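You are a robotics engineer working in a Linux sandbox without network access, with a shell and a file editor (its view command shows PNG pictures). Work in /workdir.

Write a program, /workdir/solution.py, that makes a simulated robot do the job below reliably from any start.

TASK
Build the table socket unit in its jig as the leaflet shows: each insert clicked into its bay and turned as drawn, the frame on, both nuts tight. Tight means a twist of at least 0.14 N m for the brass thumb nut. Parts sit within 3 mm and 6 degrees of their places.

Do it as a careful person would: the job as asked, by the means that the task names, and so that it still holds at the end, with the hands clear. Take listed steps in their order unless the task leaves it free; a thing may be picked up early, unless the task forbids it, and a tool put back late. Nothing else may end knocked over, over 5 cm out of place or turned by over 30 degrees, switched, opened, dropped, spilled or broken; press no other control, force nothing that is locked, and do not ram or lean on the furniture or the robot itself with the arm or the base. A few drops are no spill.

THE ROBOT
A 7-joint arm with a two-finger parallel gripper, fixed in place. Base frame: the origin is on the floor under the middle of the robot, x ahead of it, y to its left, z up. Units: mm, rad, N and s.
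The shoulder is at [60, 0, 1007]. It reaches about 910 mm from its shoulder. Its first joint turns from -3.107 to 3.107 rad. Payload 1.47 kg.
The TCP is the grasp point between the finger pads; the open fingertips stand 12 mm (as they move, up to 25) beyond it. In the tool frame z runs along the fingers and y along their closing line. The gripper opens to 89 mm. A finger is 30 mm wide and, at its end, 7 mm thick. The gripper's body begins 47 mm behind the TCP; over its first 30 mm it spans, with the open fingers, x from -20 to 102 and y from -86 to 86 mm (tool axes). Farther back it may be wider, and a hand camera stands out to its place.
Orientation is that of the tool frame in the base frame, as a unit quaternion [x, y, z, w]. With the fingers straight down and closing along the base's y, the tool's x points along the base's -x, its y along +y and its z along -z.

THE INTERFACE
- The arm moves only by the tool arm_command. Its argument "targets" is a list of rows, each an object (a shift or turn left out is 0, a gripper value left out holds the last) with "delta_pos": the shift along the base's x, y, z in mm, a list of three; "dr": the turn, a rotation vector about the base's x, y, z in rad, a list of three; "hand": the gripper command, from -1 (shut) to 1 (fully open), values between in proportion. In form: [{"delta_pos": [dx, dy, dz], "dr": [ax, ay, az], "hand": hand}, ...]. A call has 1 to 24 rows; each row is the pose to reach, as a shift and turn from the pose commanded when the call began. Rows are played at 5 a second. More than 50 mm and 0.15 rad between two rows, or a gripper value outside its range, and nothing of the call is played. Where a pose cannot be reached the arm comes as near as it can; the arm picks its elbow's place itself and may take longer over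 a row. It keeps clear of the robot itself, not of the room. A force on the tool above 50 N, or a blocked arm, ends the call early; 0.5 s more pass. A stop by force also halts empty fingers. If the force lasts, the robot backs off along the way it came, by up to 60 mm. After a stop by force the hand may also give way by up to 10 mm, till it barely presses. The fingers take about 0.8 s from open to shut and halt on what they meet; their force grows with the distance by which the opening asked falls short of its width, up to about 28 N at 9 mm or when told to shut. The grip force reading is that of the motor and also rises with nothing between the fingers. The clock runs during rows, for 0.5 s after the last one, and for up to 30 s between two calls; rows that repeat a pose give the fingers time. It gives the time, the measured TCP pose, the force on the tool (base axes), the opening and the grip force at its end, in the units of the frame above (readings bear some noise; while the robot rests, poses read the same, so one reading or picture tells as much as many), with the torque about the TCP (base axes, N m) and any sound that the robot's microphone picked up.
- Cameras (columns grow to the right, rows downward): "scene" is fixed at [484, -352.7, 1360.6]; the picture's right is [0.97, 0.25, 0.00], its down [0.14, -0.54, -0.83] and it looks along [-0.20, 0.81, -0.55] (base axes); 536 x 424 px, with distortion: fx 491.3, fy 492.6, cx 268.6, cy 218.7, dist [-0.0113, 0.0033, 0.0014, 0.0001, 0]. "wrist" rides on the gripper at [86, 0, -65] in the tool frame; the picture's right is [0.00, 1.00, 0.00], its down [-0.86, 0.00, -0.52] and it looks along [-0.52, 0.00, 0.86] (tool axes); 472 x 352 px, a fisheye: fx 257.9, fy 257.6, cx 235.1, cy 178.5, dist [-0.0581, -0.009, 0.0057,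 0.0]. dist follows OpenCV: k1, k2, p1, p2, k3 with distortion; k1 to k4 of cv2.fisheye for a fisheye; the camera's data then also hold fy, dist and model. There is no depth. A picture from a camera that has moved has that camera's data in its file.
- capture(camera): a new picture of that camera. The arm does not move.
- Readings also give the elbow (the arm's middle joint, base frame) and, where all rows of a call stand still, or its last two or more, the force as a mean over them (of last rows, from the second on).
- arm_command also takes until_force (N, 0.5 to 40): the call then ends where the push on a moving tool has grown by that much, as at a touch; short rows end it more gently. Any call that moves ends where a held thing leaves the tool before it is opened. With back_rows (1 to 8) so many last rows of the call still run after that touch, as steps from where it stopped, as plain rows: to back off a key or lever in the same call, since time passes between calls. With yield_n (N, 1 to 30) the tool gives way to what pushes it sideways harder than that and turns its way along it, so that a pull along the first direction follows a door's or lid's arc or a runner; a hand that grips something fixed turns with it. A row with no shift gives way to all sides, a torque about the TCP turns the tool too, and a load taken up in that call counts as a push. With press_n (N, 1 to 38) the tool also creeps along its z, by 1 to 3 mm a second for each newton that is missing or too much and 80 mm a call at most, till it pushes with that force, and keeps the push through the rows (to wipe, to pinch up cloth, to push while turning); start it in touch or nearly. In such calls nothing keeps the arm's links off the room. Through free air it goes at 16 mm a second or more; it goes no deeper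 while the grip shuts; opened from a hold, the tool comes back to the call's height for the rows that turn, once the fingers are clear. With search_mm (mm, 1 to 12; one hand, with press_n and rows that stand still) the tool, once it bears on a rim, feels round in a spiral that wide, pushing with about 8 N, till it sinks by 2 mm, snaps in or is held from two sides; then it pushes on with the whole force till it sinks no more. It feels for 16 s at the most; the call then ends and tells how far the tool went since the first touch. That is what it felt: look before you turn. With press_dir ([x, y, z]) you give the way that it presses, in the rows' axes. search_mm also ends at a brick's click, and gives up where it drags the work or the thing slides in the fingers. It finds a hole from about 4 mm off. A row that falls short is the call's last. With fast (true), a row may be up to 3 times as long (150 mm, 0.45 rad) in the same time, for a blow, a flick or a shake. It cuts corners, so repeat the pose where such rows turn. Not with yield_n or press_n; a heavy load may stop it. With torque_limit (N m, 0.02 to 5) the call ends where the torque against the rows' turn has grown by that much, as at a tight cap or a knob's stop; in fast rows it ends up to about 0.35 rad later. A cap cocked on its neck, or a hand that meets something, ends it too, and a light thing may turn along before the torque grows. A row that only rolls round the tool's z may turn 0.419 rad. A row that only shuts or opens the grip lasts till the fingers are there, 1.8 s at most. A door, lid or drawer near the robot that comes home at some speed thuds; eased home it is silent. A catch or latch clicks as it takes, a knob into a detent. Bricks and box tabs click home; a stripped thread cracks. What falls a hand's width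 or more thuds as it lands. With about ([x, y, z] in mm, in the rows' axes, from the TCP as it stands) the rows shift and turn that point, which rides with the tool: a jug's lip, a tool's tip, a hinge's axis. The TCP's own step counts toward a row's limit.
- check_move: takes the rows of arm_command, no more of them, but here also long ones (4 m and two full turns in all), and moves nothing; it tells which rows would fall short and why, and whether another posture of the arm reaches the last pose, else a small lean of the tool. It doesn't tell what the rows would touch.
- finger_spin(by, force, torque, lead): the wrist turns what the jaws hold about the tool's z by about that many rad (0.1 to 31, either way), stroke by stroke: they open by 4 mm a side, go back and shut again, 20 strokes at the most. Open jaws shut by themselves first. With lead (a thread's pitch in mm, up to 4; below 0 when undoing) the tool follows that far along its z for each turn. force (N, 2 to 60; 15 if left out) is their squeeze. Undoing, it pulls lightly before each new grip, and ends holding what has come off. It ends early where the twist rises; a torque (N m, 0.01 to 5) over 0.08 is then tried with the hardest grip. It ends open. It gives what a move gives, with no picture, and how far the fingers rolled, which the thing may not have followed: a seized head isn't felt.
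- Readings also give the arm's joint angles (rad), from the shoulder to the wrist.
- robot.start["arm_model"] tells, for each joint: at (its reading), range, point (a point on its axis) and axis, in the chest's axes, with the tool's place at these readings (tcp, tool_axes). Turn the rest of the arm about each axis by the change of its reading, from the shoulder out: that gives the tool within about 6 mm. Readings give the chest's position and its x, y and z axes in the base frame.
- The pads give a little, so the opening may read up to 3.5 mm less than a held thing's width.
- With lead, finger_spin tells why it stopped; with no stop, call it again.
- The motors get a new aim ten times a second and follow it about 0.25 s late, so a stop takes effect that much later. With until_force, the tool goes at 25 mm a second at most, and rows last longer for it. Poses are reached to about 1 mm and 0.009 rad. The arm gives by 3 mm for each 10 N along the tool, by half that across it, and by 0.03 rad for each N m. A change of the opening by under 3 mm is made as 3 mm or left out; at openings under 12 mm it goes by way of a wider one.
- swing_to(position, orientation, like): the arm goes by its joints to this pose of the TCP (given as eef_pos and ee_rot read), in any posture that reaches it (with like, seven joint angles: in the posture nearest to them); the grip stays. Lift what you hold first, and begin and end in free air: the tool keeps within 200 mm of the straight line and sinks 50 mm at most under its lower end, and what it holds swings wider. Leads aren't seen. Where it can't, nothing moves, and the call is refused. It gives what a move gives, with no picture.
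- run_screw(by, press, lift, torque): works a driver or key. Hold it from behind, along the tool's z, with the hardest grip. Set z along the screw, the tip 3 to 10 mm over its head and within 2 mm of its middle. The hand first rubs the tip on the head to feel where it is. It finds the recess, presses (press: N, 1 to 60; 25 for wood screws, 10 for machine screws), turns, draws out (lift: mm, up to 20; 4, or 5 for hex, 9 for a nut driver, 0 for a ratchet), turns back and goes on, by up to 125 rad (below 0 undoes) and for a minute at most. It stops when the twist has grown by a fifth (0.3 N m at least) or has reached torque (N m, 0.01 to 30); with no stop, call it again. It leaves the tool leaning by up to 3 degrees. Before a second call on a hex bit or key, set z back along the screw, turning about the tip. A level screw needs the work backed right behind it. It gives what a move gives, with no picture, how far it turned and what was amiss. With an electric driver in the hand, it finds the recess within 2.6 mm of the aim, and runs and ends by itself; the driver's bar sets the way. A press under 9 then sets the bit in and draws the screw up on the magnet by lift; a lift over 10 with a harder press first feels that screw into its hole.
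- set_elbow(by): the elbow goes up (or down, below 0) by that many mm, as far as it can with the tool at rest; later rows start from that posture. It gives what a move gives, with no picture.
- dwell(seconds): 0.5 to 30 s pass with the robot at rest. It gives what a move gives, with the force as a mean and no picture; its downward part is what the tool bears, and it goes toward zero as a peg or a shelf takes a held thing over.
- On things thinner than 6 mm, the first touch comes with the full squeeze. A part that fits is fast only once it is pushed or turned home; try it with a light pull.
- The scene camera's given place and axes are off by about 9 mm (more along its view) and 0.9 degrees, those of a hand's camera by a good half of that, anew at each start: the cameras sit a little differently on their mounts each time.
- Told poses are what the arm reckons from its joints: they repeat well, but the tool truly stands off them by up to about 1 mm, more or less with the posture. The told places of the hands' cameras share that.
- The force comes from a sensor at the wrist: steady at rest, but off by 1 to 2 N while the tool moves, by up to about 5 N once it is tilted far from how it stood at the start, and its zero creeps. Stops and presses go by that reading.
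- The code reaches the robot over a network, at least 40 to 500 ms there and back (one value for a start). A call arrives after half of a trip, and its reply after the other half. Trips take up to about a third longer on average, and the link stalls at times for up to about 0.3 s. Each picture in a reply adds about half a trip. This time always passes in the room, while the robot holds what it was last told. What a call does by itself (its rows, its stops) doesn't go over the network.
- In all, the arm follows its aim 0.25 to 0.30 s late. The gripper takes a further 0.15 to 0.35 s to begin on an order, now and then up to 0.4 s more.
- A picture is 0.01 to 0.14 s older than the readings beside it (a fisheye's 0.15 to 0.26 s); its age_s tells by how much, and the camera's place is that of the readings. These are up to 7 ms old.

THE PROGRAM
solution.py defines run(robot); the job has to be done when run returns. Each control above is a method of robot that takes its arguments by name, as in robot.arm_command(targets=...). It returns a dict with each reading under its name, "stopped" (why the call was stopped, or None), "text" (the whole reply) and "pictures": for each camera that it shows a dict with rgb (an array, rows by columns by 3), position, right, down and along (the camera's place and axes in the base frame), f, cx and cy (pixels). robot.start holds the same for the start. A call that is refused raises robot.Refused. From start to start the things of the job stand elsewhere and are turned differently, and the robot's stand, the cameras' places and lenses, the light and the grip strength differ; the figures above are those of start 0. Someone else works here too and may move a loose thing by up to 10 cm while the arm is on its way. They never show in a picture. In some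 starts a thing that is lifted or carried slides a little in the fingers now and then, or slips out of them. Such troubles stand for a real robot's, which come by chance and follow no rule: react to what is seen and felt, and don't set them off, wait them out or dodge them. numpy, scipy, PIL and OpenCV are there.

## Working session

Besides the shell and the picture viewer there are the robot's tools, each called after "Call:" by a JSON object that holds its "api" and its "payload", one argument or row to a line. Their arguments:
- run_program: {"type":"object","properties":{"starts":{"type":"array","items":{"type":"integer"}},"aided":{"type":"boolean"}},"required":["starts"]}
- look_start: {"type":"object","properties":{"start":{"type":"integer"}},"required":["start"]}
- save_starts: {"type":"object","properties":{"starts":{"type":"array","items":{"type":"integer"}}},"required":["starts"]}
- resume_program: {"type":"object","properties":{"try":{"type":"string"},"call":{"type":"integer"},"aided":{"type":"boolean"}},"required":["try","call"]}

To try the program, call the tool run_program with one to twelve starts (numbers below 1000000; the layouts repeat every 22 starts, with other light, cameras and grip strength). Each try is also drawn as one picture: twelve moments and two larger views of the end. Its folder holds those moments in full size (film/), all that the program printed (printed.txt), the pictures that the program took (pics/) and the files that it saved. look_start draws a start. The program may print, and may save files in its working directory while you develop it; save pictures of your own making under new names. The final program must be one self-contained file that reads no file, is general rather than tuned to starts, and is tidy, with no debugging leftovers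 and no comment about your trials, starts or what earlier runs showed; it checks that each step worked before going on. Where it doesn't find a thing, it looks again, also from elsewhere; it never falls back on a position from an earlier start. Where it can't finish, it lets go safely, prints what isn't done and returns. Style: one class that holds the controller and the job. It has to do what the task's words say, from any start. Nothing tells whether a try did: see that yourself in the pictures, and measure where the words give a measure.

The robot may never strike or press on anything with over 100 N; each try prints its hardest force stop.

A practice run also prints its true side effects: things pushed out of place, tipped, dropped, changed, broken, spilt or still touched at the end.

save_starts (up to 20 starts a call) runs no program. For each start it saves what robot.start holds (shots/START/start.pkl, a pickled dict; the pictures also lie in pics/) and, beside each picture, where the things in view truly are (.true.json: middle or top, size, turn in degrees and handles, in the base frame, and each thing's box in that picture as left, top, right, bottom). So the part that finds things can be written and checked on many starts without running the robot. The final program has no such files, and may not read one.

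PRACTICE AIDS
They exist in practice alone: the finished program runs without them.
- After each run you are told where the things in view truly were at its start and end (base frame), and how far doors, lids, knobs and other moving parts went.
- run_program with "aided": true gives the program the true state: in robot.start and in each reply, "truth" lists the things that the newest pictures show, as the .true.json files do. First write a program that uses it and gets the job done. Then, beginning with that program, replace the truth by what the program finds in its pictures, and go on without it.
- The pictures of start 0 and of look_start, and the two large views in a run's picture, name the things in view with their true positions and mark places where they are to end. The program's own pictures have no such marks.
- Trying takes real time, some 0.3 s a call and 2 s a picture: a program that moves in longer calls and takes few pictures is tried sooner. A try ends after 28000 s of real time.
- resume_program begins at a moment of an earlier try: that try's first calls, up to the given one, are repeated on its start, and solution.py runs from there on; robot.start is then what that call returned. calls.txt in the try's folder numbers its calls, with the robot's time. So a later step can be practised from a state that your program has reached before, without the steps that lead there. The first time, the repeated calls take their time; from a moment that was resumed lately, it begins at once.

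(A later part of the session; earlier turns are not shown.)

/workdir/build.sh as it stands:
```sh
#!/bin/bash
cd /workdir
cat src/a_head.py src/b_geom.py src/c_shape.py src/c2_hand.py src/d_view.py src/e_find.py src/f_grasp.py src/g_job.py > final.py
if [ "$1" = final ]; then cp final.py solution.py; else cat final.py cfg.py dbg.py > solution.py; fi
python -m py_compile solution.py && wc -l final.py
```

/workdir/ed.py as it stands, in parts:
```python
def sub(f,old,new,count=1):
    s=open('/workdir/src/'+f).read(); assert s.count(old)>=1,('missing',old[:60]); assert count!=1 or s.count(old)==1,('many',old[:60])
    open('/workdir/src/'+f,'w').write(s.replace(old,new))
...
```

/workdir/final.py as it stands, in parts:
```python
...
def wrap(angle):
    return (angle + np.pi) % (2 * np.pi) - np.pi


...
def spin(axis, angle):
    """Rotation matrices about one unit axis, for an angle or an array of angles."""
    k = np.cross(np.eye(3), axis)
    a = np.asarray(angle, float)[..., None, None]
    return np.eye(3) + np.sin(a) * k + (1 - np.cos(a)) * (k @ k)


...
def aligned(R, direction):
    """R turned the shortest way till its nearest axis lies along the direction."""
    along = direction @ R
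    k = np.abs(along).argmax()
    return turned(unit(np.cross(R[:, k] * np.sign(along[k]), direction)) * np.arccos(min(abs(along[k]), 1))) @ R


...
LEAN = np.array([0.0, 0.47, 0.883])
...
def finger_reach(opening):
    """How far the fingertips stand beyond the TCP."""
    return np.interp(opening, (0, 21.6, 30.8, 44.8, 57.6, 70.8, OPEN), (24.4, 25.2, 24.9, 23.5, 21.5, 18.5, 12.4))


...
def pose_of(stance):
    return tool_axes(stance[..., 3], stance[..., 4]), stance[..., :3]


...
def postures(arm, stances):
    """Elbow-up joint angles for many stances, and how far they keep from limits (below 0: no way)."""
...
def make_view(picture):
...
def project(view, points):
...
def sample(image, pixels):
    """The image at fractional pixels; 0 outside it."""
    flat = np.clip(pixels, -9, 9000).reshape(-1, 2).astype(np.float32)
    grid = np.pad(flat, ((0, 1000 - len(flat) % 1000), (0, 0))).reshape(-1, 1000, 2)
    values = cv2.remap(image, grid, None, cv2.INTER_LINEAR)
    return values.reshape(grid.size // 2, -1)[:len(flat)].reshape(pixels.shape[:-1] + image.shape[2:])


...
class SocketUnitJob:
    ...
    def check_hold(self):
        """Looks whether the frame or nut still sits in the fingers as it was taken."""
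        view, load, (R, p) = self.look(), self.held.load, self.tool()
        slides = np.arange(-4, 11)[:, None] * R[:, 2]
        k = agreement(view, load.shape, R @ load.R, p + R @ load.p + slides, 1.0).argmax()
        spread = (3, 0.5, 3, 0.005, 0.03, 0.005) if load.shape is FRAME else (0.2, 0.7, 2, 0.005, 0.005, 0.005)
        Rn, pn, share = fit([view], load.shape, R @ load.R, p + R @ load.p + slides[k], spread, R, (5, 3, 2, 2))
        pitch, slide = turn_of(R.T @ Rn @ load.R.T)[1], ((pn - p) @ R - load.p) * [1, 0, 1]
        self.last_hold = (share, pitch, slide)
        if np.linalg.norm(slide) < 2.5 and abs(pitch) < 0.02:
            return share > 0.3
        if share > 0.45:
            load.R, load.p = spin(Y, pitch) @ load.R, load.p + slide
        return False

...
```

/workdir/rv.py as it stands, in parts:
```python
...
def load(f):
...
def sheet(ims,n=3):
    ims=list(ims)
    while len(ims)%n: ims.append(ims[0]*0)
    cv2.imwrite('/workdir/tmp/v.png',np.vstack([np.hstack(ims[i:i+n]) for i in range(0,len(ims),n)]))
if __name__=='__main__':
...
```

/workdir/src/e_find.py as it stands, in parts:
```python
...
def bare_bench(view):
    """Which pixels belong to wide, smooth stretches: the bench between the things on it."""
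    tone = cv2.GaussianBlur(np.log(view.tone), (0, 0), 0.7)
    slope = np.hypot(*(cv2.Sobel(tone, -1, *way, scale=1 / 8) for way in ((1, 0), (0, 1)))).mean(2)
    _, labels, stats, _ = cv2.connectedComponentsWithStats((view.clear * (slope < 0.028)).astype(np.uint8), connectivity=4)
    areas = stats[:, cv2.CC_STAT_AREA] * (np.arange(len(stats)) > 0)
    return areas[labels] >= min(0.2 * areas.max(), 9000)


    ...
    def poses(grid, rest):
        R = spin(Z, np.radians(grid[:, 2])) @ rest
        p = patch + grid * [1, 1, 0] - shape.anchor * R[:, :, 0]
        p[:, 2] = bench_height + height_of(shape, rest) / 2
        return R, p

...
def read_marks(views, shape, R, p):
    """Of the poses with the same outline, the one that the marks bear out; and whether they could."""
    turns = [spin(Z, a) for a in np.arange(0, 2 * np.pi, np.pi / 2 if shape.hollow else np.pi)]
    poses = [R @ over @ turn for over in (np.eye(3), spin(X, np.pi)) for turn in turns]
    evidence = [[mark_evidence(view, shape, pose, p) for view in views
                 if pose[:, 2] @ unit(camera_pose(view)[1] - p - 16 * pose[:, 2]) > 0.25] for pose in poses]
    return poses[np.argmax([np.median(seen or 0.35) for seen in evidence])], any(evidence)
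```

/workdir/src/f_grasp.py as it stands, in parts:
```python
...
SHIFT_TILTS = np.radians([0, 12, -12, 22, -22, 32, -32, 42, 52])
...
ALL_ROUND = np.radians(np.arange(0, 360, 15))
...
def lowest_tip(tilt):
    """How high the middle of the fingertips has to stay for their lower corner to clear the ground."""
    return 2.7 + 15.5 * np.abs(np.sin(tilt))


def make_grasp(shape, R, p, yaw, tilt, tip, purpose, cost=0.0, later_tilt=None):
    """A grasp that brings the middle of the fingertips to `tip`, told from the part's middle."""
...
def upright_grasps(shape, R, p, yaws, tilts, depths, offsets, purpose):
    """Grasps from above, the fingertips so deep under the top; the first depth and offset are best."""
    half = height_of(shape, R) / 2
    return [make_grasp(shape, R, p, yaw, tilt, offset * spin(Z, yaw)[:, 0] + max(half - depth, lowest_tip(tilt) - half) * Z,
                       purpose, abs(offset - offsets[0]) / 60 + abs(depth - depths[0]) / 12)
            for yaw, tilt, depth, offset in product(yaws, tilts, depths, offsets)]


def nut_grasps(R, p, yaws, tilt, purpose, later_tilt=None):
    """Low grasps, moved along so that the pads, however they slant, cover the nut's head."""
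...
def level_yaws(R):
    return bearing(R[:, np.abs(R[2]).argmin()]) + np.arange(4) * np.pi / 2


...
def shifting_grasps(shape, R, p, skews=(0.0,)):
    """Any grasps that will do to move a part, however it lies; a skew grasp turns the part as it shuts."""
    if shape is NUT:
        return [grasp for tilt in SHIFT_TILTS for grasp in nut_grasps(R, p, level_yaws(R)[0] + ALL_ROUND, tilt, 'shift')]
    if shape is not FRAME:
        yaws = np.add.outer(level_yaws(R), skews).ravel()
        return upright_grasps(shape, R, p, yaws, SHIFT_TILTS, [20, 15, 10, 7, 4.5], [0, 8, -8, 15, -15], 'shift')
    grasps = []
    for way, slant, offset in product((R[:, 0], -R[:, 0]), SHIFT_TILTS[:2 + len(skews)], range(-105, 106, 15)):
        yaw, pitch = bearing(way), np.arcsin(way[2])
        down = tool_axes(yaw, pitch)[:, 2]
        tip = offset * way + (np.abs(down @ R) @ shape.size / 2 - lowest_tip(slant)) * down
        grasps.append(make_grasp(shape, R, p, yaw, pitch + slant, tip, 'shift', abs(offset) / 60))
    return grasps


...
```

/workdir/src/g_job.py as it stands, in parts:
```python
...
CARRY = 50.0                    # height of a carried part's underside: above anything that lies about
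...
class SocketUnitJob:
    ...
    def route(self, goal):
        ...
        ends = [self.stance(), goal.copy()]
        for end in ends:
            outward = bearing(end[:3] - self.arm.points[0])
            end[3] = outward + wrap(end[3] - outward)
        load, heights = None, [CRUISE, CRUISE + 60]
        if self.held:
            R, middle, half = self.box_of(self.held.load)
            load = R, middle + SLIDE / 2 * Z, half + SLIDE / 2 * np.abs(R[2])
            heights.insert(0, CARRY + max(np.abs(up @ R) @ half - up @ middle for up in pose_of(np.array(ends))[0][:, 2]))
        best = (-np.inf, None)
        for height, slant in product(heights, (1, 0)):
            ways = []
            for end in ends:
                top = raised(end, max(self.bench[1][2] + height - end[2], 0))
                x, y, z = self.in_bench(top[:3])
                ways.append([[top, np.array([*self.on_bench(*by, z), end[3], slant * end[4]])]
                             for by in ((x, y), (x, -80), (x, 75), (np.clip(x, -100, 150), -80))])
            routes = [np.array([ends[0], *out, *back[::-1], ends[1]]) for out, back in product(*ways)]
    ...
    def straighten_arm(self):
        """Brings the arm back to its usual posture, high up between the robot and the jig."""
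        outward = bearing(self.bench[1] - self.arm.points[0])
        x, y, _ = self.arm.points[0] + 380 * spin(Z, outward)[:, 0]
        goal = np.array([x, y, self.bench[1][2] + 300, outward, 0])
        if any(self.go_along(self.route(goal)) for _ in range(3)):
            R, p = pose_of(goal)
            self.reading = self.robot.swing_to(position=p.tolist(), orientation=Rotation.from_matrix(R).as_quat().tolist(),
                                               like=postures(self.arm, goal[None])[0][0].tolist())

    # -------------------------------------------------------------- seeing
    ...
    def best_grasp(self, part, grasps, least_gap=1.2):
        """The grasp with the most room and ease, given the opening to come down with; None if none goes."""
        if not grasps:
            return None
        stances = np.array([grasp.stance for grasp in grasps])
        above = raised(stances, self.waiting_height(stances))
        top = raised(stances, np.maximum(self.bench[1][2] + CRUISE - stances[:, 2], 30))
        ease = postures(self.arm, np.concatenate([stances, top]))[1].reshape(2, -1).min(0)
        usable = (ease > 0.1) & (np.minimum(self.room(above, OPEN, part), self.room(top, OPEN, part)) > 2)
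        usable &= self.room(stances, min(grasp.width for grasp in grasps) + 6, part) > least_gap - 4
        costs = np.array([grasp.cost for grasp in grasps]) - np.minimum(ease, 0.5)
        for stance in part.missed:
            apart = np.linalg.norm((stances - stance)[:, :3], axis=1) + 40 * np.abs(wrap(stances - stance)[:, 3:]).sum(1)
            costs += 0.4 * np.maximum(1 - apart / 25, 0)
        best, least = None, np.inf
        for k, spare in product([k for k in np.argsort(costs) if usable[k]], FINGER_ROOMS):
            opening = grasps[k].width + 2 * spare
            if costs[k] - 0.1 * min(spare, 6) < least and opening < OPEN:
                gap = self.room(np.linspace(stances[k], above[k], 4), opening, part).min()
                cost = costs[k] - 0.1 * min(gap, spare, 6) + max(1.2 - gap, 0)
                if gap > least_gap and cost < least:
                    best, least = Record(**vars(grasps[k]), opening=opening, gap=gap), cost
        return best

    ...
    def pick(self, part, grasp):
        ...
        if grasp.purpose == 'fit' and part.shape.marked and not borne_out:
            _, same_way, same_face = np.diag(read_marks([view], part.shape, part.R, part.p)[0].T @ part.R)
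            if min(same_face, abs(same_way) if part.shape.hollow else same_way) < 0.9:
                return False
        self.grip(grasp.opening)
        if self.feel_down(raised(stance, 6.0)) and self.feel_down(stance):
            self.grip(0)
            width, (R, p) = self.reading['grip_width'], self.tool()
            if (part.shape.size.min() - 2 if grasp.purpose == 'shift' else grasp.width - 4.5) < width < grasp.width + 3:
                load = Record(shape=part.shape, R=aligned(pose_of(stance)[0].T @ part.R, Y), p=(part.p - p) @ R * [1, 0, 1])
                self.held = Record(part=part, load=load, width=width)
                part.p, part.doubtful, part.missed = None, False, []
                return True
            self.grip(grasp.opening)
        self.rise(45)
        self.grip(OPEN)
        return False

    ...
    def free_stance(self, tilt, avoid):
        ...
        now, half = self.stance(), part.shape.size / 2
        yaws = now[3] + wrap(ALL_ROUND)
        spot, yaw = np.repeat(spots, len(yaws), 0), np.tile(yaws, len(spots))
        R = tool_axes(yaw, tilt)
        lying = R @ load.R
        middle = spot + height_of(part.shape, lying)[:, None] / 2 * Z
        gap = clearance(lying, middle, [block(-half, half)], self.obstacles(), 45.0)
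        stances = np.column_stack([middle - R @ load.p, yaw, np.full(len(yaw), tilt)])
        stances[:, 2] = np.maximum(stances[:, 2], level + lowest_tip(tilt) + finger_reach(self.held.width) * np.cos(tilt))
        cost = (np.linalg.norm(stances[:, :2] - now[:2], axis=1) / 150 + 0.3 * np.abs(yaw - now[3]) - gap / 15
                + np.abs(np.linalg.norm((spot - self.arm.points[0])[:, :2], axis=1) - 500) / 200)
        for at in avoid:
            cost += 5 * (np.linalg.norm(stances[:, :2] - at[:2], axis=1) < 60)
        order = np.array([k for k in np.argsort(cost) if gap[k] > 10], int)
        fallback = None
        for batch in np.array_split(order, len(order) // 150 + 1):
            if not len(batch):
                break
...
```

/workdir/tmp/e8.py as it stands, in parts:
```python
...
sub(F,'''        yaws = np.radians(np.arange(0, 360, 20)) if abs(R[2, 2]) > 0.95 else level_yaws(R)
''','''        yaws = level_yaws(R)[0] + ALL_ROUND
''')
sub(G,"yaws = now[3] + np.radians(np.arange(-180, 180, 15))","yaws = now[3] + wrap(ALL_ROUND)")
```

```bash
cd /workdir && cat dbg.py lg.sh st.sh
```

```text
"""development wrapper: logs and saves pictures; appended to the program for practice runs only"""
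import functools, pickle, time
np.set_printoptions(suppress=True, linewidth=220, precision=2)
_J = SocketUnitJob
_log = open('log.txt', 'w')
_depth = [0]
def _say(*a): print(' ' * _depth[0] + ' '.join(str(x) for x in a), file=_log, flush=True)
def _fmt(job, a):
    if isinstance(a, Record):
        if hasattr(a, 'name'): return a.name.split()[0]
        if hasattr(a, 'purpose'): return f'{a.purpose}{_fmt(job, a.stance)}o{a.opening:.0f}'
        return '.'
    if isinstance(a, np.ndarray) and a.shape == (5,):
        b = job.in_bench(a[:3]); return '(%.1f %.1f %.1f|%.1f %.1f)' % (*b, np.degrees(wrap(a[3] - bearing(job.bench[0][:, 0]))), np.degrees(a[4]))
    if isinstance(a, (float, np.floating)): return '%.2f' % a
    if isinstance(a, (list, tuple, np.ndarray)) or callable(a): return '.'
    return str(a)
def _part(job, part):
    if part.p is None: return part.name.split()[0] + ' None'
    R = job.bench[0].T @ part.R
    return '%s %s z%s y%s s%.2f' % (part.name.split()[0], job.in_bench(part.p).round(1), R[:, 2].round(2), R[:, 1].round(2), part.share)
def _truth(job, part):
    T = [t for t in job.robot.truth if t['name'] == part.name or 'nut' in part.name and t['name'] == 'brass thumb nut']
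    if not T: return ' T?'
    t = min(T, key=lambda t: np.linalg.norm(t['centre'] - (job.bench[1] if part.p is None else part.p)))
    return f" T{job.in_bench(np.array(t['centre'])).round(1)}t{t.get('tilt')}" + ('' if part.read else ' unread')
def _wrap(name):
    f = getattr(_J, name)
    @functools.wraps(f)
    def g(self, *a, **k):
        _depth[0] += 1
        try: r = f(self, *a, **k)
        finally: _depth[0] -= 1
        extra = ''
        if name in ('locate', 'study'): extra = _part(self, a[0]) + _truth(self, a[0])
        if name == 'find_near': extra = _part(self, a[1])
        if name == 'identify': extra = '\n' + '\n'.join('      ' + _part(self, p) for p in a[1])
        if name == 'check_hold': extra = 'share %.2f pitch %.1f slide %s' % (self.last_hold[0], np.degrees(self.last_hold[1]), self.last_hold[2]) + f' load {self.held.load.p}'
        if name in ('measure_housing', 'find_jig', 'map_fixtures'): extra = f'{self.bench[1]} {np.degrees(bearing(self.bench[0][:, 0])):.2f} mount {self.mount[:3]} {np.degrees(self.mount[3:])} sense {self.sense} fixtures {len(self.fixtures)}'
        if name == 'map_fixtures' and self.fixtures: extra += f' {self.in_bench(self.fixtures[-2][1])}'
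        if name in ('travel', 'feel_down', 'lower_into', 'pick', 'click_home', 'set_down', 'screw_nut'):
            l = self.reading; extra = f"at{_fmt(self, self.stance())} F{l['force']} w{l['grip_width']}" + (f" q{np.array(l['joint angles'])}" if name == 'travel' else '')
        _say(f"[{self.robot.n} t{self.reading['clock']:.0f}]", name, *[_fmt(self, x) for x in a], '->', _fmt(self, r), extra)
        return r
    setattr(_J, name, g)
for _n in ('find_jig map_fixtures measure_housing identify locate find_near pick set_down travel feel_down lower_into check_hold click_home '
           'swing touch screw_nut seat_frame seat_insert straighten_arm make_room let_go free_stance study').split() + list(globals().get('EXTRA', ())):
    if hasattr(_J, _n): _wrap(_n)
_J.carrying_now = False
_travel = _J.travel
def _travel2(self, goal):
    _J.carrying_now = True
    try: return _travel(self, goal)
    finally: _J.carrying_now = False
_J.travel = _travel2
_look = _J.look
def _look2(self):
    v = _look(self)
    s = {k: x for k, x in self.__dict__.items() if k not in ('robot',)}
    s['reading'] = {k: x for k, x in self.reading.items() if k != 'pictures'}
    s['parts_'] = [(p.name, p.R, p.p, p.share, p.placed) for p in self.parts + [self.board]]
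    s['doubt_'] = [(p.name, p.doubtful, p.absent) for p in self.parts]
    s['held_'] = self.held and (self.held.part.name, self.held.load.R, self.held.load.p, self.held.width)
    for k in ('parts', 'inserts', 'frame', 'nuts', 'board', 'held', 'arm'): s.pop(k, None)
    pic = dict(self.robot.last['pictures']['wrist'], position=v.place); pic['rgb'] = cv2.imencode('.png', pic['rgb'])[1]
    pickle.dump(dict(pic=pic, truth=self.robot.last.get('truth'), state=s), open('v%04d.pkl' % self.robot.n, 'wb'))
    self.robot.truth = self.robot.last.get('truth') or []
    _say(f'[{self.robot.n}] look')
    return v
_J.look = _look2
class _Spy:
    def __init__(s, r):
        s.r, s.n, s.start, s.Refused, s.count, s.truth = r, 0, r.start, r.Refused, {}, []
        s.rng = np.random.default_rng(int(abs(r.start['pictures']['wrist']['f']) * 1000) % 9973 + SEED)
    def __getattr__(s, name):
        def f(**k):
            job = s.job
            if name == 'arm_command' and job.held and job.carrying_now and len(k['targets']) > 3:
                part = job.held.part; kind = 'nut' if part.shape is NUT else 'frame' if part.shape is FRAME else 'insert'
                if s.count.get(part.name, 0) < DROP_MAX and s.rng.random() < DROP.get(kind, 0):
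                    s.count[part.name] = s.count.get(part.name, 0) + 1
                    rows = k['targets']; cut = int(len(rows) * s.rng.random() ** 0.6); cut = min(max(cut, 1), len(rows) - 2)
                    rows = rows[:cut + 2]; rows[cut - 1] = dict(rows[cut - 1], hand=float(np.clip((job.held.width + 10 - 44.8) / 44, -1, 1)))
                    s.r.arm_command(targets=rows); s.last = dict(s.r.arm_command(targets=[dict(hand=-1.0)])); s.n += 2
                    s.last['stopped'] = 'test'; s.last['text'] += '\nTEST DROP: the held thing left the tool'
                    _say(f'   <{s.n} TESTDROP>', part.name, job.in_bench(np.array(s.last['eef_pos'])).round(), s.last['grip_width']); print('test drop', part.name, s.n)
                    return s.last
            s.last = getattr(s.r, name)(**k); s.n += 1
            t = [x for x in s.last['text'].split('\n') if x.split(':')[0] not in ('clock', 'eef_pos', 'ee_rot', 'force', 'mean force', 'moment', 'grip_width', 'finger_force', 'joint angles', 'elbow', 'chest position', 'chest axes', "joints allow a turn about the tool's z of")]
            if name != 'capture' and (t or 'press_n' in k): _say(f'   <{s.n} {name}>', s.last['eef_pos'], s.last['force'], s.last['grip_width'], [x[:170] for x in t])
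            return s.last
        return f
def _resume(robot):
    import base64, zlib
    st = pickle.loads(zlib.decompress(base64.b64decode(STATE))); now = robot.start
    pic = robot.capture(camera='wrist')
    class R2: start = {**st['start_'], **now, 'pictures': pic['pictures']}; Refused = robot.Refused
    job = _J(R2); robot.start = R2.start; job.robot = _Spy(robot); job.robot.job = job
    for k, v in st.items():
        if not k.endswith('_') and k != 'reading': setattr(job, k, v)
    by = {p.name.split()[0]: p for p in job.parts + [job.board]}
    for n, R, p, sh, pl in st['parts_']:
        q = by[n.split()[0]]; q.R, q.p, q.share, q.placed, q.done = R, p, sh, pl, pl
    if st['held_']:
        n, R, p, w = st['held_']; q = by[n.split()[0]]; job.held = Record(part=q, load=Record(shape=q.shape, R=R, p=p), width=w)
    exec(PLAN, dict(globals(), **by, job=job))
def run(robot):
    if 'STATE' in globals(): return _resume(robot)
    t = time.process_time(); job = _J(_Spy(robot)); job.robot.job = job
    if SKIP: job.inserts = job.inserts[:6 - SKIP]
    job.run()
    print('clock', job.reading['clock'], 'calls', job.robot.n, 'cpu', round(time.process_time() - t))
#!/bin/bash
# lg.sh RUN from to : compact log between call numbers
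awk -v a=$2 -v b=$3 '{ if (match($0,/[\[<][0-9]+ ?/)) n=substr($0,RSTART+1,RLENGTH-1)+0; if (n>=a && n<=b) print }' /workdir/runs/$1/log.txt | grep -v "\] look" | sed -E 's/^ +//; s/ t[0-9]+\]/]/; s/ q\[.*//; s/(travel [^>]*> True) at\([^)]*\) F\[[^]]*\]/\1/; s/ +/ /g' | cut -c1-${W:-190}
#!/bin/bash
for d in runs/$1; do l=$d/log.txt; echo "$d picks $(grep -cE 'pick .*-> True' $l) failed $(grep -cE 'pick .*-> False' $l) drops $(grep -c 'left the tool' $l) thud $(grep -c thud $l) lower $(grep -c lower_into $l) search $(grep -c '] search' $l) straighten $(grep -c straighten $l) room $(grep -c make_room $l) holdF $(grep -c 'check_hold -> False' $l) touch $(grep '] touch' $l | sed 's/.*-> //' | tr -d '\n')"; done
```

```bash
cd /workdir && cat > tmp/e1.py <<'EOF'
import sys; sys.path.insert(0,'/workdir')
from ed import *
sub('src/g_job.py', "        self.last_hold = (share, pitch, slide)\n", "")
sub('src/e_find.py', "    return poses[np.argmax([np.median(seen or 0.35) for seen in evidence])], any(evidence)",
 "    blank = 0.55 if shape.hollow else 0.35\n    return poses[np.argmax([np.median(seen or blank) for seen in evidence])], any(evidence)")
sub('dbg.py', "extra = 'share %.2f pitch %.1f slide %s' % (self.last_hold[0], np.degrees(self.last_hold[1]), self.last_hold[2]) + f' load {self.held.load.p}'", "extra = f' load {self.held.load.p}'")
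EOF
cat ed.py; python tmp/e1.py; ./build.sh; awk 'length>120{print FILENAME": "FNR": "length}' src/*.py; python -m pyflakes final.py 2>&1 | head; cat t_mark2.py | head -40
```

```text
def sub(f,old,new,count=1):
    s=open('/workdir/src/'+f).read(); assert s.count(old)>=1,('missing',old[:60]); assert count!=1 or s.count(old)==1,('many',old[:60])
    open('/workdir/src/'+f,'w').write(s.replace(old,new))
def func(f,name,new):
    """replace a def (any indent) by new text"""
    import re
    s=open('/workdir/src/'+f).read(); m=re.search(r'^( *)(@staticmethod\n *)?def '+name+r'\(',s,re.M); assert m,name
    ind=len(m.group(1)); lines=s[m.end():].split('\n'); n=1
    while n<len(lines) and (not lines[n].strip() or len(lines[n])-len(lines[n].lstrip())>ind): n+=1
    while not lines[n-1].strip(): n-=1
    rest='\n'.join(lines[n:])
    if not new: rest=rest.lstrip('\n'); open('/workdir/src/'+f,'w').write(s[:m.start()]+rest); return
    open('/workdir/src/'+f,'w').write(s[:m.start()]+new.strip('\n')+'\n'+rest)
1637 final.py
src/e_find.py: 93: 123
src/f_grasp.py: 34: 124
src/f_grasp.py: 87: 121
src/g_job.py: 192: 122
src/g_job.py: 250: 123
src/g_job.py: 524: 121
src/g_job.py: 585: 124
src/g_job.py: 614: 122
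python3.13: No module named pyflakes
from t_nut4 import *
S=pickle.load(open('tmp/marks.pkl','rb')); SH={n.split()[0]:s for n,s,_ in INSERTS}
def rough(view,shape,R,p):
    g=np.array(list(product(np.linspace(-.4,.4,9),repeat=2)))
    P=np.column_stack([g*shape.size[:2],np.full(len(g),16)])
    t=np.log(sample(view.tone,project(view,P@R.T+p))+1)
    A=np.column_stack([g,g**2,g.prod(1),np.ones(len(g))])
    return np.abs(t-A@np.linalg.lstsq(A,t,rcond=None)[0]).mean(0).max()
rows=[]
for d,n,name,v,R,p in S:
    v=Record(**v); v.tone=v.tone.astype(np.float32); v.clear=v.clear.astype(np.float32); sh=SH[name]
    for k,over in enumerate((np.eye(3),spin(X,np.pi))):
        P=R@over; c=P[:,2]@unit(camera_pose(v)[1]-p-16*P[:,2])
        if c>.25:
            turns=np.arange(0,2*np.pi,np.pi/2 if sh.hollow else np.pi)
            rows.append((name,k,c,max(mark_evidence(v,sh,P@spin(Z,a),p) for a in turns),rough(v,sh,P,p),d,n,v,p))
for name in SH:
    for k in (0,1):
        r=[x for x in rows if x[0]==name and x[1]==k]
        if r: print(name,'face' if k==0 else 'back',len(r),'old',np.percentile([x[3] for x in r],[0,5,50,95,100]).round(2),'rough',(100*np.percentile([x[4] for x in r],[0,5,50,95,100])).round(1))
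odd=[x for x in rows if (x[1]==0 and (x[4]<.035 or x[3]<.25)) or (x[1]==1 and (x[4]>.025 or x[3]>.12))]
ims=[]
for x in odd[:30]:
    im=crop(x[7],x[8],r=50,z=1.5); cv2.putText(im,f'{"FB"[x[1]]} {x[3]:.2f} {x[4]*100:.1f} c{x[2]:.1f}',(2,14),0,.45,(0,255,255),1); ims.append(im)
print(len(odd)); sheet(ims,10)
for name in SH: print(name,sorted((round(float(x[3]),2),round(float(x[2]),1)) for x in rows if x[0]==name and x[1]==0)[:9])Traceback (most recent call last):
  File "/workdir/tmp/e1.py", line 3, in <module>
    sub('src/g_job.py', "        self.last_hold = (share, pitch, slide)\n", "")
    ~~~^^^^^^^^^^^^^^^^^^^^^^^^^^^^^^^^^^^^^^^^^^^^^^^^^^^^^^^^^^^^^^^^^^^^^^^^
  File "/workdir/ed.py", line 2, in sub
    s=open('/workdir/src/'+f).read(); assert s.count(old)>=1,('missing',old[:60]); assert count!=1 or s.count(old)==1,('many',old[:60])
      ~~~~^^^^^^^^^^^^^^^^^^^
FileNotFoundError: [Errno 2] No such file or directory: '/workdir/src/src/g_job.py'
```

View /workdir/start0/pics/000_scene.png

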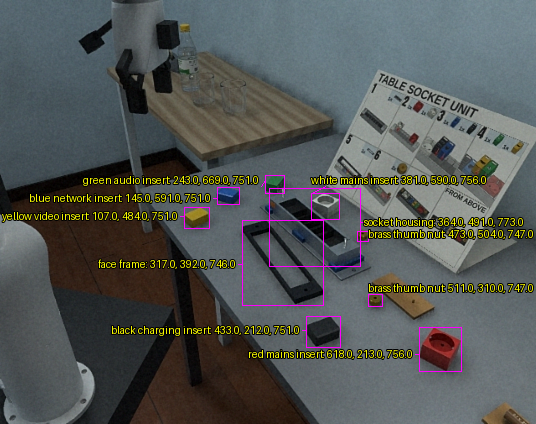

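```bash
cd /workdir && cat > tmp/e1.py <<'EOF'
import sys; sys.path.insert(0,'/workdir')
from ed import *
sub('g_job.py', "        self.last_hold = (share, pitch, slide)\n", "")
sub('e_find.py', "    return poses[np.argmax([np.median(seen or 0.35) for seen in evidence])], any(evidence)",
 "    blank = 0.55 if shape.hollow else 0.35\n    return poses[np.argmax([np.median(seen or blank) for seen in evidence])], any(evidence)")
sub('../dbg.py', "extra = 'share %.2f pitch %.1f slide %s' % (self.last_hold[0], np.degrees(self.last_hold[1]), self.last_hold[2]) + f' load {self.held.load.p}'", "extra = f' load {self.held.load.p}'")
sub('e_find.py', "    _, labels, stats, _ = cv2.connectedComponentsWithStats((view.clear * (slope < 0.028)).astype(np.uint8), connectivity=4)",
 "    smooth = (view.clear * (slope < 0.028)).astype(np.uint8)\n    _, labels, stats, _ = cv2.connectedComponentsWithStats(smooth, connectivity=4)")
sub('f_grasp.py', """    return [make_grasp(shape, R, p, yaw, tilt, offset * spin(Z, yaw)[:, 0] + max(half - depth, lowest_tip(tilt) - half) * Z,
""", """    return [make_grasp(shape, R, p, yaw, tilt,
                       offset * spin(Z, yaw)[:, 0] + max(half - depth, lowest_tip(tilt) - half) * Z,
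""")
sub('f_grasp.py', """        return [grasp for tilt in SHIFT_TILTS for grasp in nut_grasps(R, p, level_yaws(R)[0] + ALL_ROUND, tilt, 'shift')]
""", """        yaws = level_yaws(R)[0] + ALL_ROUND
        return [grasp for tilt in SHIFT_TILTS for grasp in nut_grasps(R, p, yaws, tilt, 'shift')]
""")
sub('g_job.py', """            heights.insert(0, CARRY + max(np.abs(up @ R) @ half - up @ middle for up in pose_of(np.array(ends))[0][:, 2]))
""", """            ups = pose_of(np.array(ends))[0][:, 2]
            heights.insert(0, CARRY + max(np.abs(up @ R) @ half - up @ middle for up in ups))
""")
sub('g_job.py', """            self.reading = self.robot.swing_to(position=p.tolist(), orientation=Rotation.from_matrix(R).as_quat().tolist(),
                                               like=postures(self.arm, goal[None])[0][0].tolist())
""", """            self.reading = self.robot.swing_to(position=p.tolist(), like=postures(self.arm, goal[None])[0][0].tolist(),
                                               orientation=Rotation.from_matrix(R).as_quat().tolist())
""")
sub('g_job.py', """            apart = np.linalg.norm((stances - stance)[:, :3], axis=1) + 40 * np.abs(wrap(stances - stance)[:, 3:]).sum(1)
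""", """            offsets = stances - stance
            apart = np.linalg.norm(offsets[:, :3], axis=1) + 40 * np.abs(wrap(offsets[:, 3:])).sum(1)
""")
sub('g_job.py', """            if (part.shape.size.min() - 2 if grasp.purpose == 'shift' else grasp.width - 4.5) < width < grasp.width + 3:
                load = Record(shape=part.shape, R=aligned(pose_of(stance)[0].T @ part.R, Y), p=(part.p - p) @ R * [1, 0, 1])
""", """            least = part.shape.size.min() - 2 if grasp.purpose == 'shift' else grasp.width - 4.5
            if least < width < grasp.width + 3:
                load = Record(shape=part.shape, R=aligned(pose_of(stance)[0].T @ part.R, Y),
                              p=(part.p - p) @ R * [1, 0, 1])
""")
sub('g_job.py', """        stances[:, 2] = np.maximum(stances[:, 2], level + lowest_tip(tilt) + finger_reach(self.held.width) * np.cos(tilt))
""", """        lowest = level + lowest_tip(tilt) + finger_reach(self.held.width) * np.cos(tilt)
        stances[:, 2] = np.maximum(stances[:, 2], lowest)
""")
EOF
python tmp/e1.py; ./build.sh; awk 'length>120{print FILENAME": "FNR": "length}' src/*.py; ls pics tmp | head -100; ls runs
```

```text
1645 final.py
pics:

tmp:
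a.png
a.txt
b.png
b.txt
cal.pkl
collector.py
d_view.bak
e1.py
e10.py
e11.py
e12.py
e2.py
e3.py
e4.py
e5.py
e6.py
e7.py
e8.py
e9.py
m0.png
m1.png
m2.png
m3.png
marks.pkl
nuts.pkl
o1
o2
sol_019.py
t.py
v.png
v1.py
v2.py
v3.py
v4.py
va.png
002_start1
004_start1
005_start1
006_start6
007_start6
008_start6
009_start6
010_start6
011_start0
011_start13
011_start16
011_start2
011_start3
011_start5
012_start1
012_start11
012_start14
012_start16
012_start17
012_start19
012_start20
012_start4
012_start7
012_start8
013_start6
014_start0
014_start1
014_start2
014_start6
015_start0
016_start1
016_start2
016_start3
016_start4
016_start5
016_start6
017_start4
018_start10
018_start12
018_start4
018_start5
018_start9
019_start22
019_start23
019_start24
019_start25
019_start26
019_start27
019_start28
019_start29
019_start30
019_start31
020_start29
020_start32
020_start33
020_start34
021_start35
021_start36
021_start37
021_start38
022_start35
022_start39
022_start40
022_start41
022_start42
022_start43
023_start35
024_start35
025_start35
```

Call:
{"api": "run_program", "payload": {
  "starts": [39,35,31,38,41],
  "aided": true
}}

```text
start 39: the program ran to its end; ended at 1934 s after 797 calls; force stops 0; side effects: none; picture: runs/026_start39/film.png
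truly, at the start (base frame, mm): face frame middle [339.0, 286.0, 746.0], turned -41.0 degrees; white mains insert middle [163.0, 462.0, 756.0], turned -42.0 degrees; black charging insert middle [698.0, 365.0, 751.0], turned 21.0 degrees; blue network insert middle [454.0, 466.0, 751.0], turned 129.0 degrees; yellow video insert middle [277.0, 226.0, 751.0], turned 86.0 degrees; green audio insert middle [379.0, 529.0, 751.0], turned -97.0 degrees; red mains insert middle [517.0, 393.0, 756.0], turned 113.0 degrees; brass thumb nut middle [551.0, 89.0, 747.0], turned -15.0 degrees; brass thumb nut middle [562.0, 178.0, 747.0], turned 112.0 degrees; socket housing middle [400.0, 385.0, 773.0], turned -45.0 degrees
truly, at the end (base frame, mm): face frame middle [400.0, 385.0, 785.0], turned -45.0 degrees; white mains insert middle [349.0, 436.0, 775.0], turned 135.0 degrees; black charging insert middle [374.0, 411.0, 775.0], turned -45.0 degrees; blue network insert middle [391.0, 394.0, 775.0], turned -45.0 degrees; yellow video insert middle [408.0, 376.0, 775.0], turned -45.0 degrees; green audio insert middle [426.0, 359.0, 775.0], turned -45.0 degrees; red mains insert middle [451.0, 334.0, 775.0], turned 135.0 degrees; brass thumb nut middle [479.0, 306.0, 798.0], turned -111.0 degrees; brass thumb nut middle [321.0, 464.0, 798.0], turned 96.0 degrees; socket housing middle [400.0, 385.0, 773.0], turned -45.0 degrees; nut board middle [594.0, 233.0, 747.0], turned -45.0 degrees; leaflet middle [525.0, 606.0, 873.0], turned -42.0 degrees
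red mains insert: fitted
white mains insert: fitted
test drop blue network insert 142
blue network insert: fitted
test drop black charging insert 265
black charging insert: fitted
test drop green audio insert 380
test drop green audio insert 408
green audio insert: fitted
test drop yellow video insert 494
yellow video insert: fitted
test drop face frame 571
face frame: fitted
test drop left thumb nut 635
test drop left thumb nut 662
left thumb nut: fitted
test drop right thumb nut 749
right thumb nut: fitted
The socket unit is built.
clock 1934.2 calls 797 cpu 170

start 35: the program ran to its end; ended at 1706 s after 699 calls; force stops 0; side effects: none; picture: runs/026_start35/film.png
truly, at the start (base frame, mm): face frame middle [158.0, 412.0, 746.0], turned 160.0 degrees; white mains insert middle [53.0, 585.0, 756.0], turned -120.0 degrees; black charging insert middle [395.0, 279.0, 751.0], turned 142.0 degrees; blue network insert middle [26.0, 666.0, 751.0], turned -111.0 degrees; yellow video insert middle [171.0, 654.0, 751.0], turned 89.0 degrees; green audio insert middle [187.0, 764.0, 751.0], turned -21.0 degrees; red mains insert middle [468.0, 126.0, 756.0], turned -49.0 degrees; brass thumb nut middle [297.0, 593.0, 747.0], turned 41.0 degrees; brass thumb nut middle [337.0, 319.0, 747.0], turned -84.0 degrees; socket housing middle [293.0, 491.0, 773.0], turned -45.0 degrees; nut board middle [488.0, 339.0, 747.0], turned -45.0 degrees; leaflet middle [478.0, 602.0, 873.0], turned -48.0 degrees
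truly, at the end (base frame, mm): face frame middle [293.0, 491.0, 785.0], turned 135.0 degrees; white mains insert middle [242.0, 542.0, 775.0], turned -45.0 degrees; black charging insert middle [267.0, 517.0, 775.0], turned -45.0 degrees; blue network insert middle [285.0, 500.0, 775.0], turned -45.0 degrees; yellow video insert middle [302.0, 482.0, 775.0], turned -45.0 degrees; green audio insert middle [319.0, 465.0, 775.0], turned -45.0 degrees; red mains insert middle [345.0, 440.0, 775.0], turned -45.0 degrees; brass thumb nut middle [373.0, 412.0, 798.0], turned -150.0 degrees; brass thumb nut middle [214.0, 570.0, 798.0], turned -164.0 degrees; socket housing middle [293.0, 491.0, 773.0], turned -45.0 degrees; nut board middle [488.0, 339.0, 747.0], turned -45.0 degrees; leaflet middle [478.0, 602.0, 873.0], turned -48.0 degrees
red mains insert: fitted
white mains insert: fitted
test drop blue network insert 138
blue network insert: fitted
black charging insert: fitted
test drop green audio insert 291
test drop green audio insert 364
green audio insert: fitted
test drop yellow video insert 456
test drop yellow video insert 501
yellow video insert: fitted
face frame: fitted
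left thumb nut: fitted
test drop right thumb nut 652
right thumb nut: fitted
The socket unit is built.
clock 1706.0 calls 699 cpu 110

start 31: the program ran to its end; ended at 1859 s after 724 calls; force stops 0; side effects: none; picture: runs/026_start31/film.png
truly, at the start (base frame, mm): face frame middle [299.0, 377.0, 746.0], turned -35.0 degrees; white mains insert middle [262.0, 287.0, 756.0], turned -131.0 degrees; black charging insert middle [463.0, 199.0, 751.0], turned -128.0 degrees; blue network insert middle [276.0, 728.0, 751.0], turned 118.0 degrees; yellow video insert middle [211.0, 540.0, 751.0], turned -105.0 degrees; green audio insert middle [402.0, 586.0, 751.0], turned -146.0 degrees; red mains insert middle [698.0, 329.0, 756.0], turned 148.0 degrees; brass thumb nut middle [696.0, 188.0, 747.0], turned -164.0 degrees; brass thumb nut middle [567.0, 215.0, 747.0], turned -117.0 degrees; nut board middle [629.0, 269.0, 747.0], turned -45.0 degrees; leaking brown cell middle [796.0, 18.0, 762.0], turned -45.0 degrees; socket housing middle [435.0, 421.0, 773.0], turned -45.0 degrees
truly, at the end (base frame, mm): face frame middle [435.0, 421.0, 785.0], turned 135.0 degrees; white mains insert middle [383.0, 472.0, 775.0], turned -45.0 degrees; black charging insert middle [409.0, 446.0, 775.0], turned -45.0 degrees; blue network insert middle [426.0, 429.0, 775.0], turned -45.0 degrees; yellow video insert middle [443.0, 412.0, 775.0], turned -45.0 degrees; green audio insert middle [461.0, 394.0, 775.0], turned -45.0 degrees; red mains insert middle [486.0, 369.0, 775.0], turned 135.0 degrees; brass thumb nut middle [514.0, 341.0, 798.0], turned 67.0 degrees; brass thumb nut middle [355.0, 500.0, 798.0], turned -176.0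 degrees; socket housing middle [435.0, 420.0, 773.0], turned -45.0 degrees; nut board middle [629.0, 269.0, 747.0], turned -45.0 degrees; leaflet middle [573.0, 658.0, 873.0], turned -43.0 degrees
red mains insert: fitted
white mains insert: fitted
test drop blue network insert 198
blue network insert: fitted
black charging insert: fitted
test drop green audio insert 345
green audio insert: fitted
test drop yellow video insert 443
test drop yellow video insert 470
yellow video insert: fitted
test drop face frame 546
test drop face frame 571
face frame: fitted
left thumb nut: fitted
test drop right thumb nut 673
right thumb nut: fitted
The socket unit is built.
clock 1859.4 calls 724 cpu 184

start 38: the program ran to its end; ended at 2197 s after 835 calls; force stops 0; side effects: none; picture: runs/026_start38/film.png
truly, at the start (base frame, mm): face frame middle [242.0, 385.0, 746.0], turned -46.0 degrees; white mains insert middle [-76.0, 615.0, 756.0], turned -107.0 degrees; black charging insert middle [343.0, 209.0, 751.0], turned 2.0 degrees; blue network insert middle [71.0, 621.0, 751.0], turned 61.0 degrees; yellow video insert middle [54.0, 709.0, 751.0], turned 155.0 degrees; green audio insert middle [1.0, 583.0, 751.0], turned -80.0 degrees; red mains insert middle [236.0, 253.0, 756.0], turned 16.0 degrees; brass thumb nut middle [444.0, 379.0, 749.0], turned 152.0 degrees; brass thumb nut middle [397.0, 498.0, 747.0], turned -32.0 degrees; socket housing middle [293.0, 491.0, 773.0], turned -45.0 degrees; nut board middle [453.0, 339.0, 747.0], turned -22.0 degrees; leaflet middle [406.0, 737.0, 873.0], turned -43.0 degrees
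truly, at the end (base frame, mm): face frame middle [293.0, 492.0, 785.0], turned -45.0 degrees; white mains insert middle [243.0, 543.0, 775.0], turned -45.0 degrees; black charging insert middle [268.0, 517.0, 775.0], turned -45.0 degrees; blue network insert middle [285.0, 500.0, 775.0], turned -45.0 degrees; yellow video insert middle [302.0, 483.0, 775.0], turned -45.0 degrees; green audio insert middle [320.0, 465.0, 775.0], turned -45.0 degrees; red mains insert middle [345.0, 440.0, 775.0], turned -45.0 degrees; brass thumb nut middle [373.0, 412.0, 798.0], turned -27.0 degrees; brass thumb nut middle [215.0, 570.0, 798.0], turned -65.0 degrees; socket housing middle [294.0, 491.0, 773.0], turned -45.0 degrees; nut board middle [452.0, 339.0, 747.0], turned -22.0 degrees; leaflet middle [406.0, 737.0, 873.0], turned -43.0 degrees
red mains insert: fitted
white mains insert: fitted
test drop blue network insert 220
blue network insert: fitted
black charging insert: fitted
test drop green audio insert 365
green audio insert: fitted
test drop yellow video insert 463
test drop yellow video insert 488
yellow video insert: fitted
test drop face frame 588
test drop face frame 615
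face frame: fitted
left thumb nut: fitted
test drop right thumb nut 729
test drop right thumb nut 788
right thumb nut: fitted
The socket unit is built.
clock 2197.0 calls 835 cpu 213

start 41: the program ran to its end; ended at 1845 s after 675 calls; force stops 0; side effects: none; picture: runs/026_start41/film.png
truly, at the start (base frame, mm): face frame middle [585.0, 64.0, 746.0], turned -93.0 degrees; white mains insert middle [712.0, 348.0, 756.0], turned 73.0 degrees; black charging insert middle [515.0, 31.0, 751.0], turned 9.0 degrees; blue network insert middle [512.0, 232.0, 751.0], turned -12.0 degrees; yellow video insert middle [801.0, 342.0, 751.0], turned 0.0 degrees; green audio insert middle [624.0, 304.0, 751.0], turned -110.0 degrees; red mains insert middle [576.0, -127.0, 756.0], turned -163.0 degrees; brass thumb nut middle [658.0, -154.0, 747.0], turned 18.0 degrees; brass thumb nut middle [550.0, -210.0, 747.0], turned 171.0 degrees; socket housing middle [705.0, 90.0, 773.0], turned -90.0 degrees
truly, at the end (base frame, mm): face frame middle [706.0, 91.0, 785.0], turned 90.0 degrees; white mains insert middle [705.0, 163.0, 775.0], turned 90.0 degrees; black charging insert middle [705.0, 127.0, 775.0], turned -90.0 degrees; blue network insert middle [705.0, 103.0, 775.0], turned -90.0 degrees; yellow video insert middle [705.0, 78.0, 775.0], turned -90.0 degrees; green audio insert middle [705.0, 54.0, 775.0], turned -90.0 degrees; red mains insert middle [705.0, 18.0, 775.0], turned -90.0 degrees; brass thumb nut middle [705.0, 203.0, 798.0], turned 9.0 degrees; brass thumb nut middle [705.0, -21.0, 798.0], turned 89.0 degrees; socket housing middle [705.0, 91.0, 773.0], turned -90.0 degrees; nut board middle [735.0, -155.0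, 747.0], turned -90.0 degrees; leaflet middle [954.0, 29.0, 873.0], turned -82.0 degrees
red mains insert: fitted
white mains insert: fitted
test drop blue network insert 153
blue network insert: fitted
black charging insert: fitted
test drop green audio insert 315
green audio insert: fitted
test drop yellow video insert 427
test drop yellow video insert 453
yellow video insert: fitted
test drop face frame 509
test drop face frame 534
face frame: fitted
test drop left thumb nut 598
left thumb nut: fitted
right thumb nut: fitted
The socket unit is built.
clock 1844.8 calls 675 cpu 137
```

```bash
cd /workdir && ls shots | tr '\n' ' '; ls shots/0 shots/0/pics; ls runs/002_start1/pics runs/004_start1/pics | head -60; python - <<'EOF'
import json
t=json.load(open('/workdir/shots/1/pics/000_scene.true.json'))
print(json.dumps(t)[:1800])
EOF
```

```text
0 1 10 11 12 13 14 15 16 17 18 19 2 20 21 3 4 5 6 7 8 9 shots/0:
pics
start.pkl

shots/0/pics:
000_scene.json
000_scene.png
000_scene.true.json
000_wrist.json
000_wrist.png
000_wrist.true.json
runs/002_start1/pics:
000_scene.json
000_scene.png
000_wrist.json
000_wrist.png

runs/004_start1/pics:
000_scene.json
000_scene.png
000_wrist.json
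000_wrist.png
003_wrist.json
003_wrist.png
005_wrist.json
005_wrist.png
008_wrist.json
008_wrist.png
010_wrist.json
010_wrist.png
013_wrist.json
013_wrist.png
015_wrist.json
015_wrist.png
018_wrist.json
018_wrist.png
020_wrist.json
020_wrist.png
023_wrist.json
023_wrist.png
{"time_s": 0.0, "things": [{"name": "face frame", "centre": [347.0, 188.0, 746.0], "size": [252.0, 58.0, 12.0], "yaw": 130.0, "tilt": 0, "foot_top_z": [740.0, 752.0], "box": [262, 249, 349, 342]}, {"name": "white mains insert", "centre": [386.0, 283.0, 756.0], "size": [45.0, 45.0, 32.0], "yaw": -121.0, "tilt": 0, "foot_top_z": [740.0, 772.0], "box": [239, 270, 268, 301]}, {"name": "black charging insert", "centre": [581.0, 126.0, 751.0], "size": [22.0, 45.0, 32.0], "yaw": 44.0, "tilt": 90, "foot_top_z": [740.0, 762.0], "box": [281, 208, 303, 229]}, {"name": "blue network insert", "centre": [343.0, 638.0, 751.0], "size": [22.0, 45.0, 32.0], "yaw": 74.0, "tilt": 90, "foot_top_z": [740.0, 762.0], "box": [36, 339, 67, 371]}, {"name": "yellow video insert", "centre": [392.0, 551.0, 751.0], "size": [22.0, 45.0, 32.0], "yaw": -33.0, "tilt": 90, "foot_top_z": [740.0, 762.0], "box": [88, 308, 122, 334]}, {"name": "green audio insert", "centre": [536.0, 389.0, 751.0], "size": [22.0, 45.0, 32.0], "yaw": -140.0, "tilt": 90, "foot_top_z": [740.0, 762.0], "box": [166, 242, 193, 267]}, {"name": "red mains insert", "centre": [620.0, 306.0, 756.0], "size": [45.0, 45.0, 32.0], "yaw": -110.0, "tilt": 0, "foot_top_z": [740.0, 772.0], "box": [196, 211, 220, 235]}, {"name": "brass thumb nut", "centre": [510.0, 24.0, 747.0], "size": [22.0, 22.0, 14.0], "yaw": 3.0, "tilt": 0, "foot_top_z": [740.0, 754.0], "box": [342, 222, 353, 232]}, {"name": "brass thumb nut", "centre": [705.0, 236.0, 747.0], "size": [22.0, 22.0, 14.0], "yaw":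 135.0, "tilt": 0, "foot_top_z": [740.0, 754.0], "box": [223, 197, 233, 206]}, {"name": "socket housing", "centre": [470.0, 315.0, 773.0], "size": [250.0, 56.0, 57.0], "yaw": -45.0, "tilt": 0, "foot_top_z": [745.0, 802.0], "box": [176, 215, 264, 308]}, {"name": "leaflet
```

```bash
cd /workdir && cat > tmp/leaf.py <<'EOF'
import sys; sys.path.insert(0,'/workdir')
import json,pickle,glob
from final import *
ims=[]
for s in range(22):
    st=pickle.load(open(f'shots/{s}/start.pkl','rb'))
    v=make_view(st['pictures']['scene'])
    T=[t for t in json.load(open(f'shots/{s}/pics/000_scene.true.json'))['things'] if t['name']=='leaflet']
    if not T: ims.append(np.zeros((210,300,3),np.uint8)); continue
    t=T[0]; R=spin(Z,np.radians(t['yaw'])); c=np.array(t['centre'])
    if R[:,1]@c<0: R=R@spin(Z,np.pi)
    up=R@LEAN; c=c-R[:,1]*25
    u=np.linspace(-230,230,300); w=np.linspace(165,-165,210)
    P=c+u[None,:,None]*R[:,0]+w[:,None,None]*up
    im=sample(st['pictures']['scene']['rgb'].astype(np.float32),project(v,P))
    im=np.clip(im/np.percentile(im,98)*255,0,255).astype(np.uint8)
    cv2.putText(im,str(s),(2,14),0,.5,(255,0,255),1)
    ims.append(im)
ims+= [np.zeros_like(ims[0])]*3
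g=np.vstack([np.hstack(ims[i:i+5]) for i in range(0,25,5)])
cv2.imwrite('tmp/v.png',g[...,::-1])
EOF
python tmp/leaf.py; grep -l leaflet runs/00[4-9]*/pics/*.json 2>/dev/null | head; ls runs/005_start1/pics/*.png runs/004_start1/pics/*.png | wc -l; ls runs/004_start1 runs/005_start1
```

```text
32
runs/004_start1:
calls.txt
film
film.png
leaf_0_0.pkl
leaf_0_1.pkl
leaf_0_2.pkl
leaf_0_3.pkl
leaf_1_0.pkl
leaf_1_1.pkl
leaf_1_2.pkl
leaf_1_3.pkl
leaf_all.pkl
pics
printed.txt
solution.py

runs/005_start1:
black.pkl
blue.pkl
board.pkl
calls.txt
film
film.png
frame.pkl
frame2.pkl
h_all.pkl
h_c.pkl
h_l.pkl
h_l2.pkl
h_l3.pkl
h_l4.pkl
h_r.pkl
h_r2.pkl
nut.pkl
pics
printed.txt
red.pkl
solution.py
white.pkl
white2.pkl
yellow.pkl
yellow2.pkl
```

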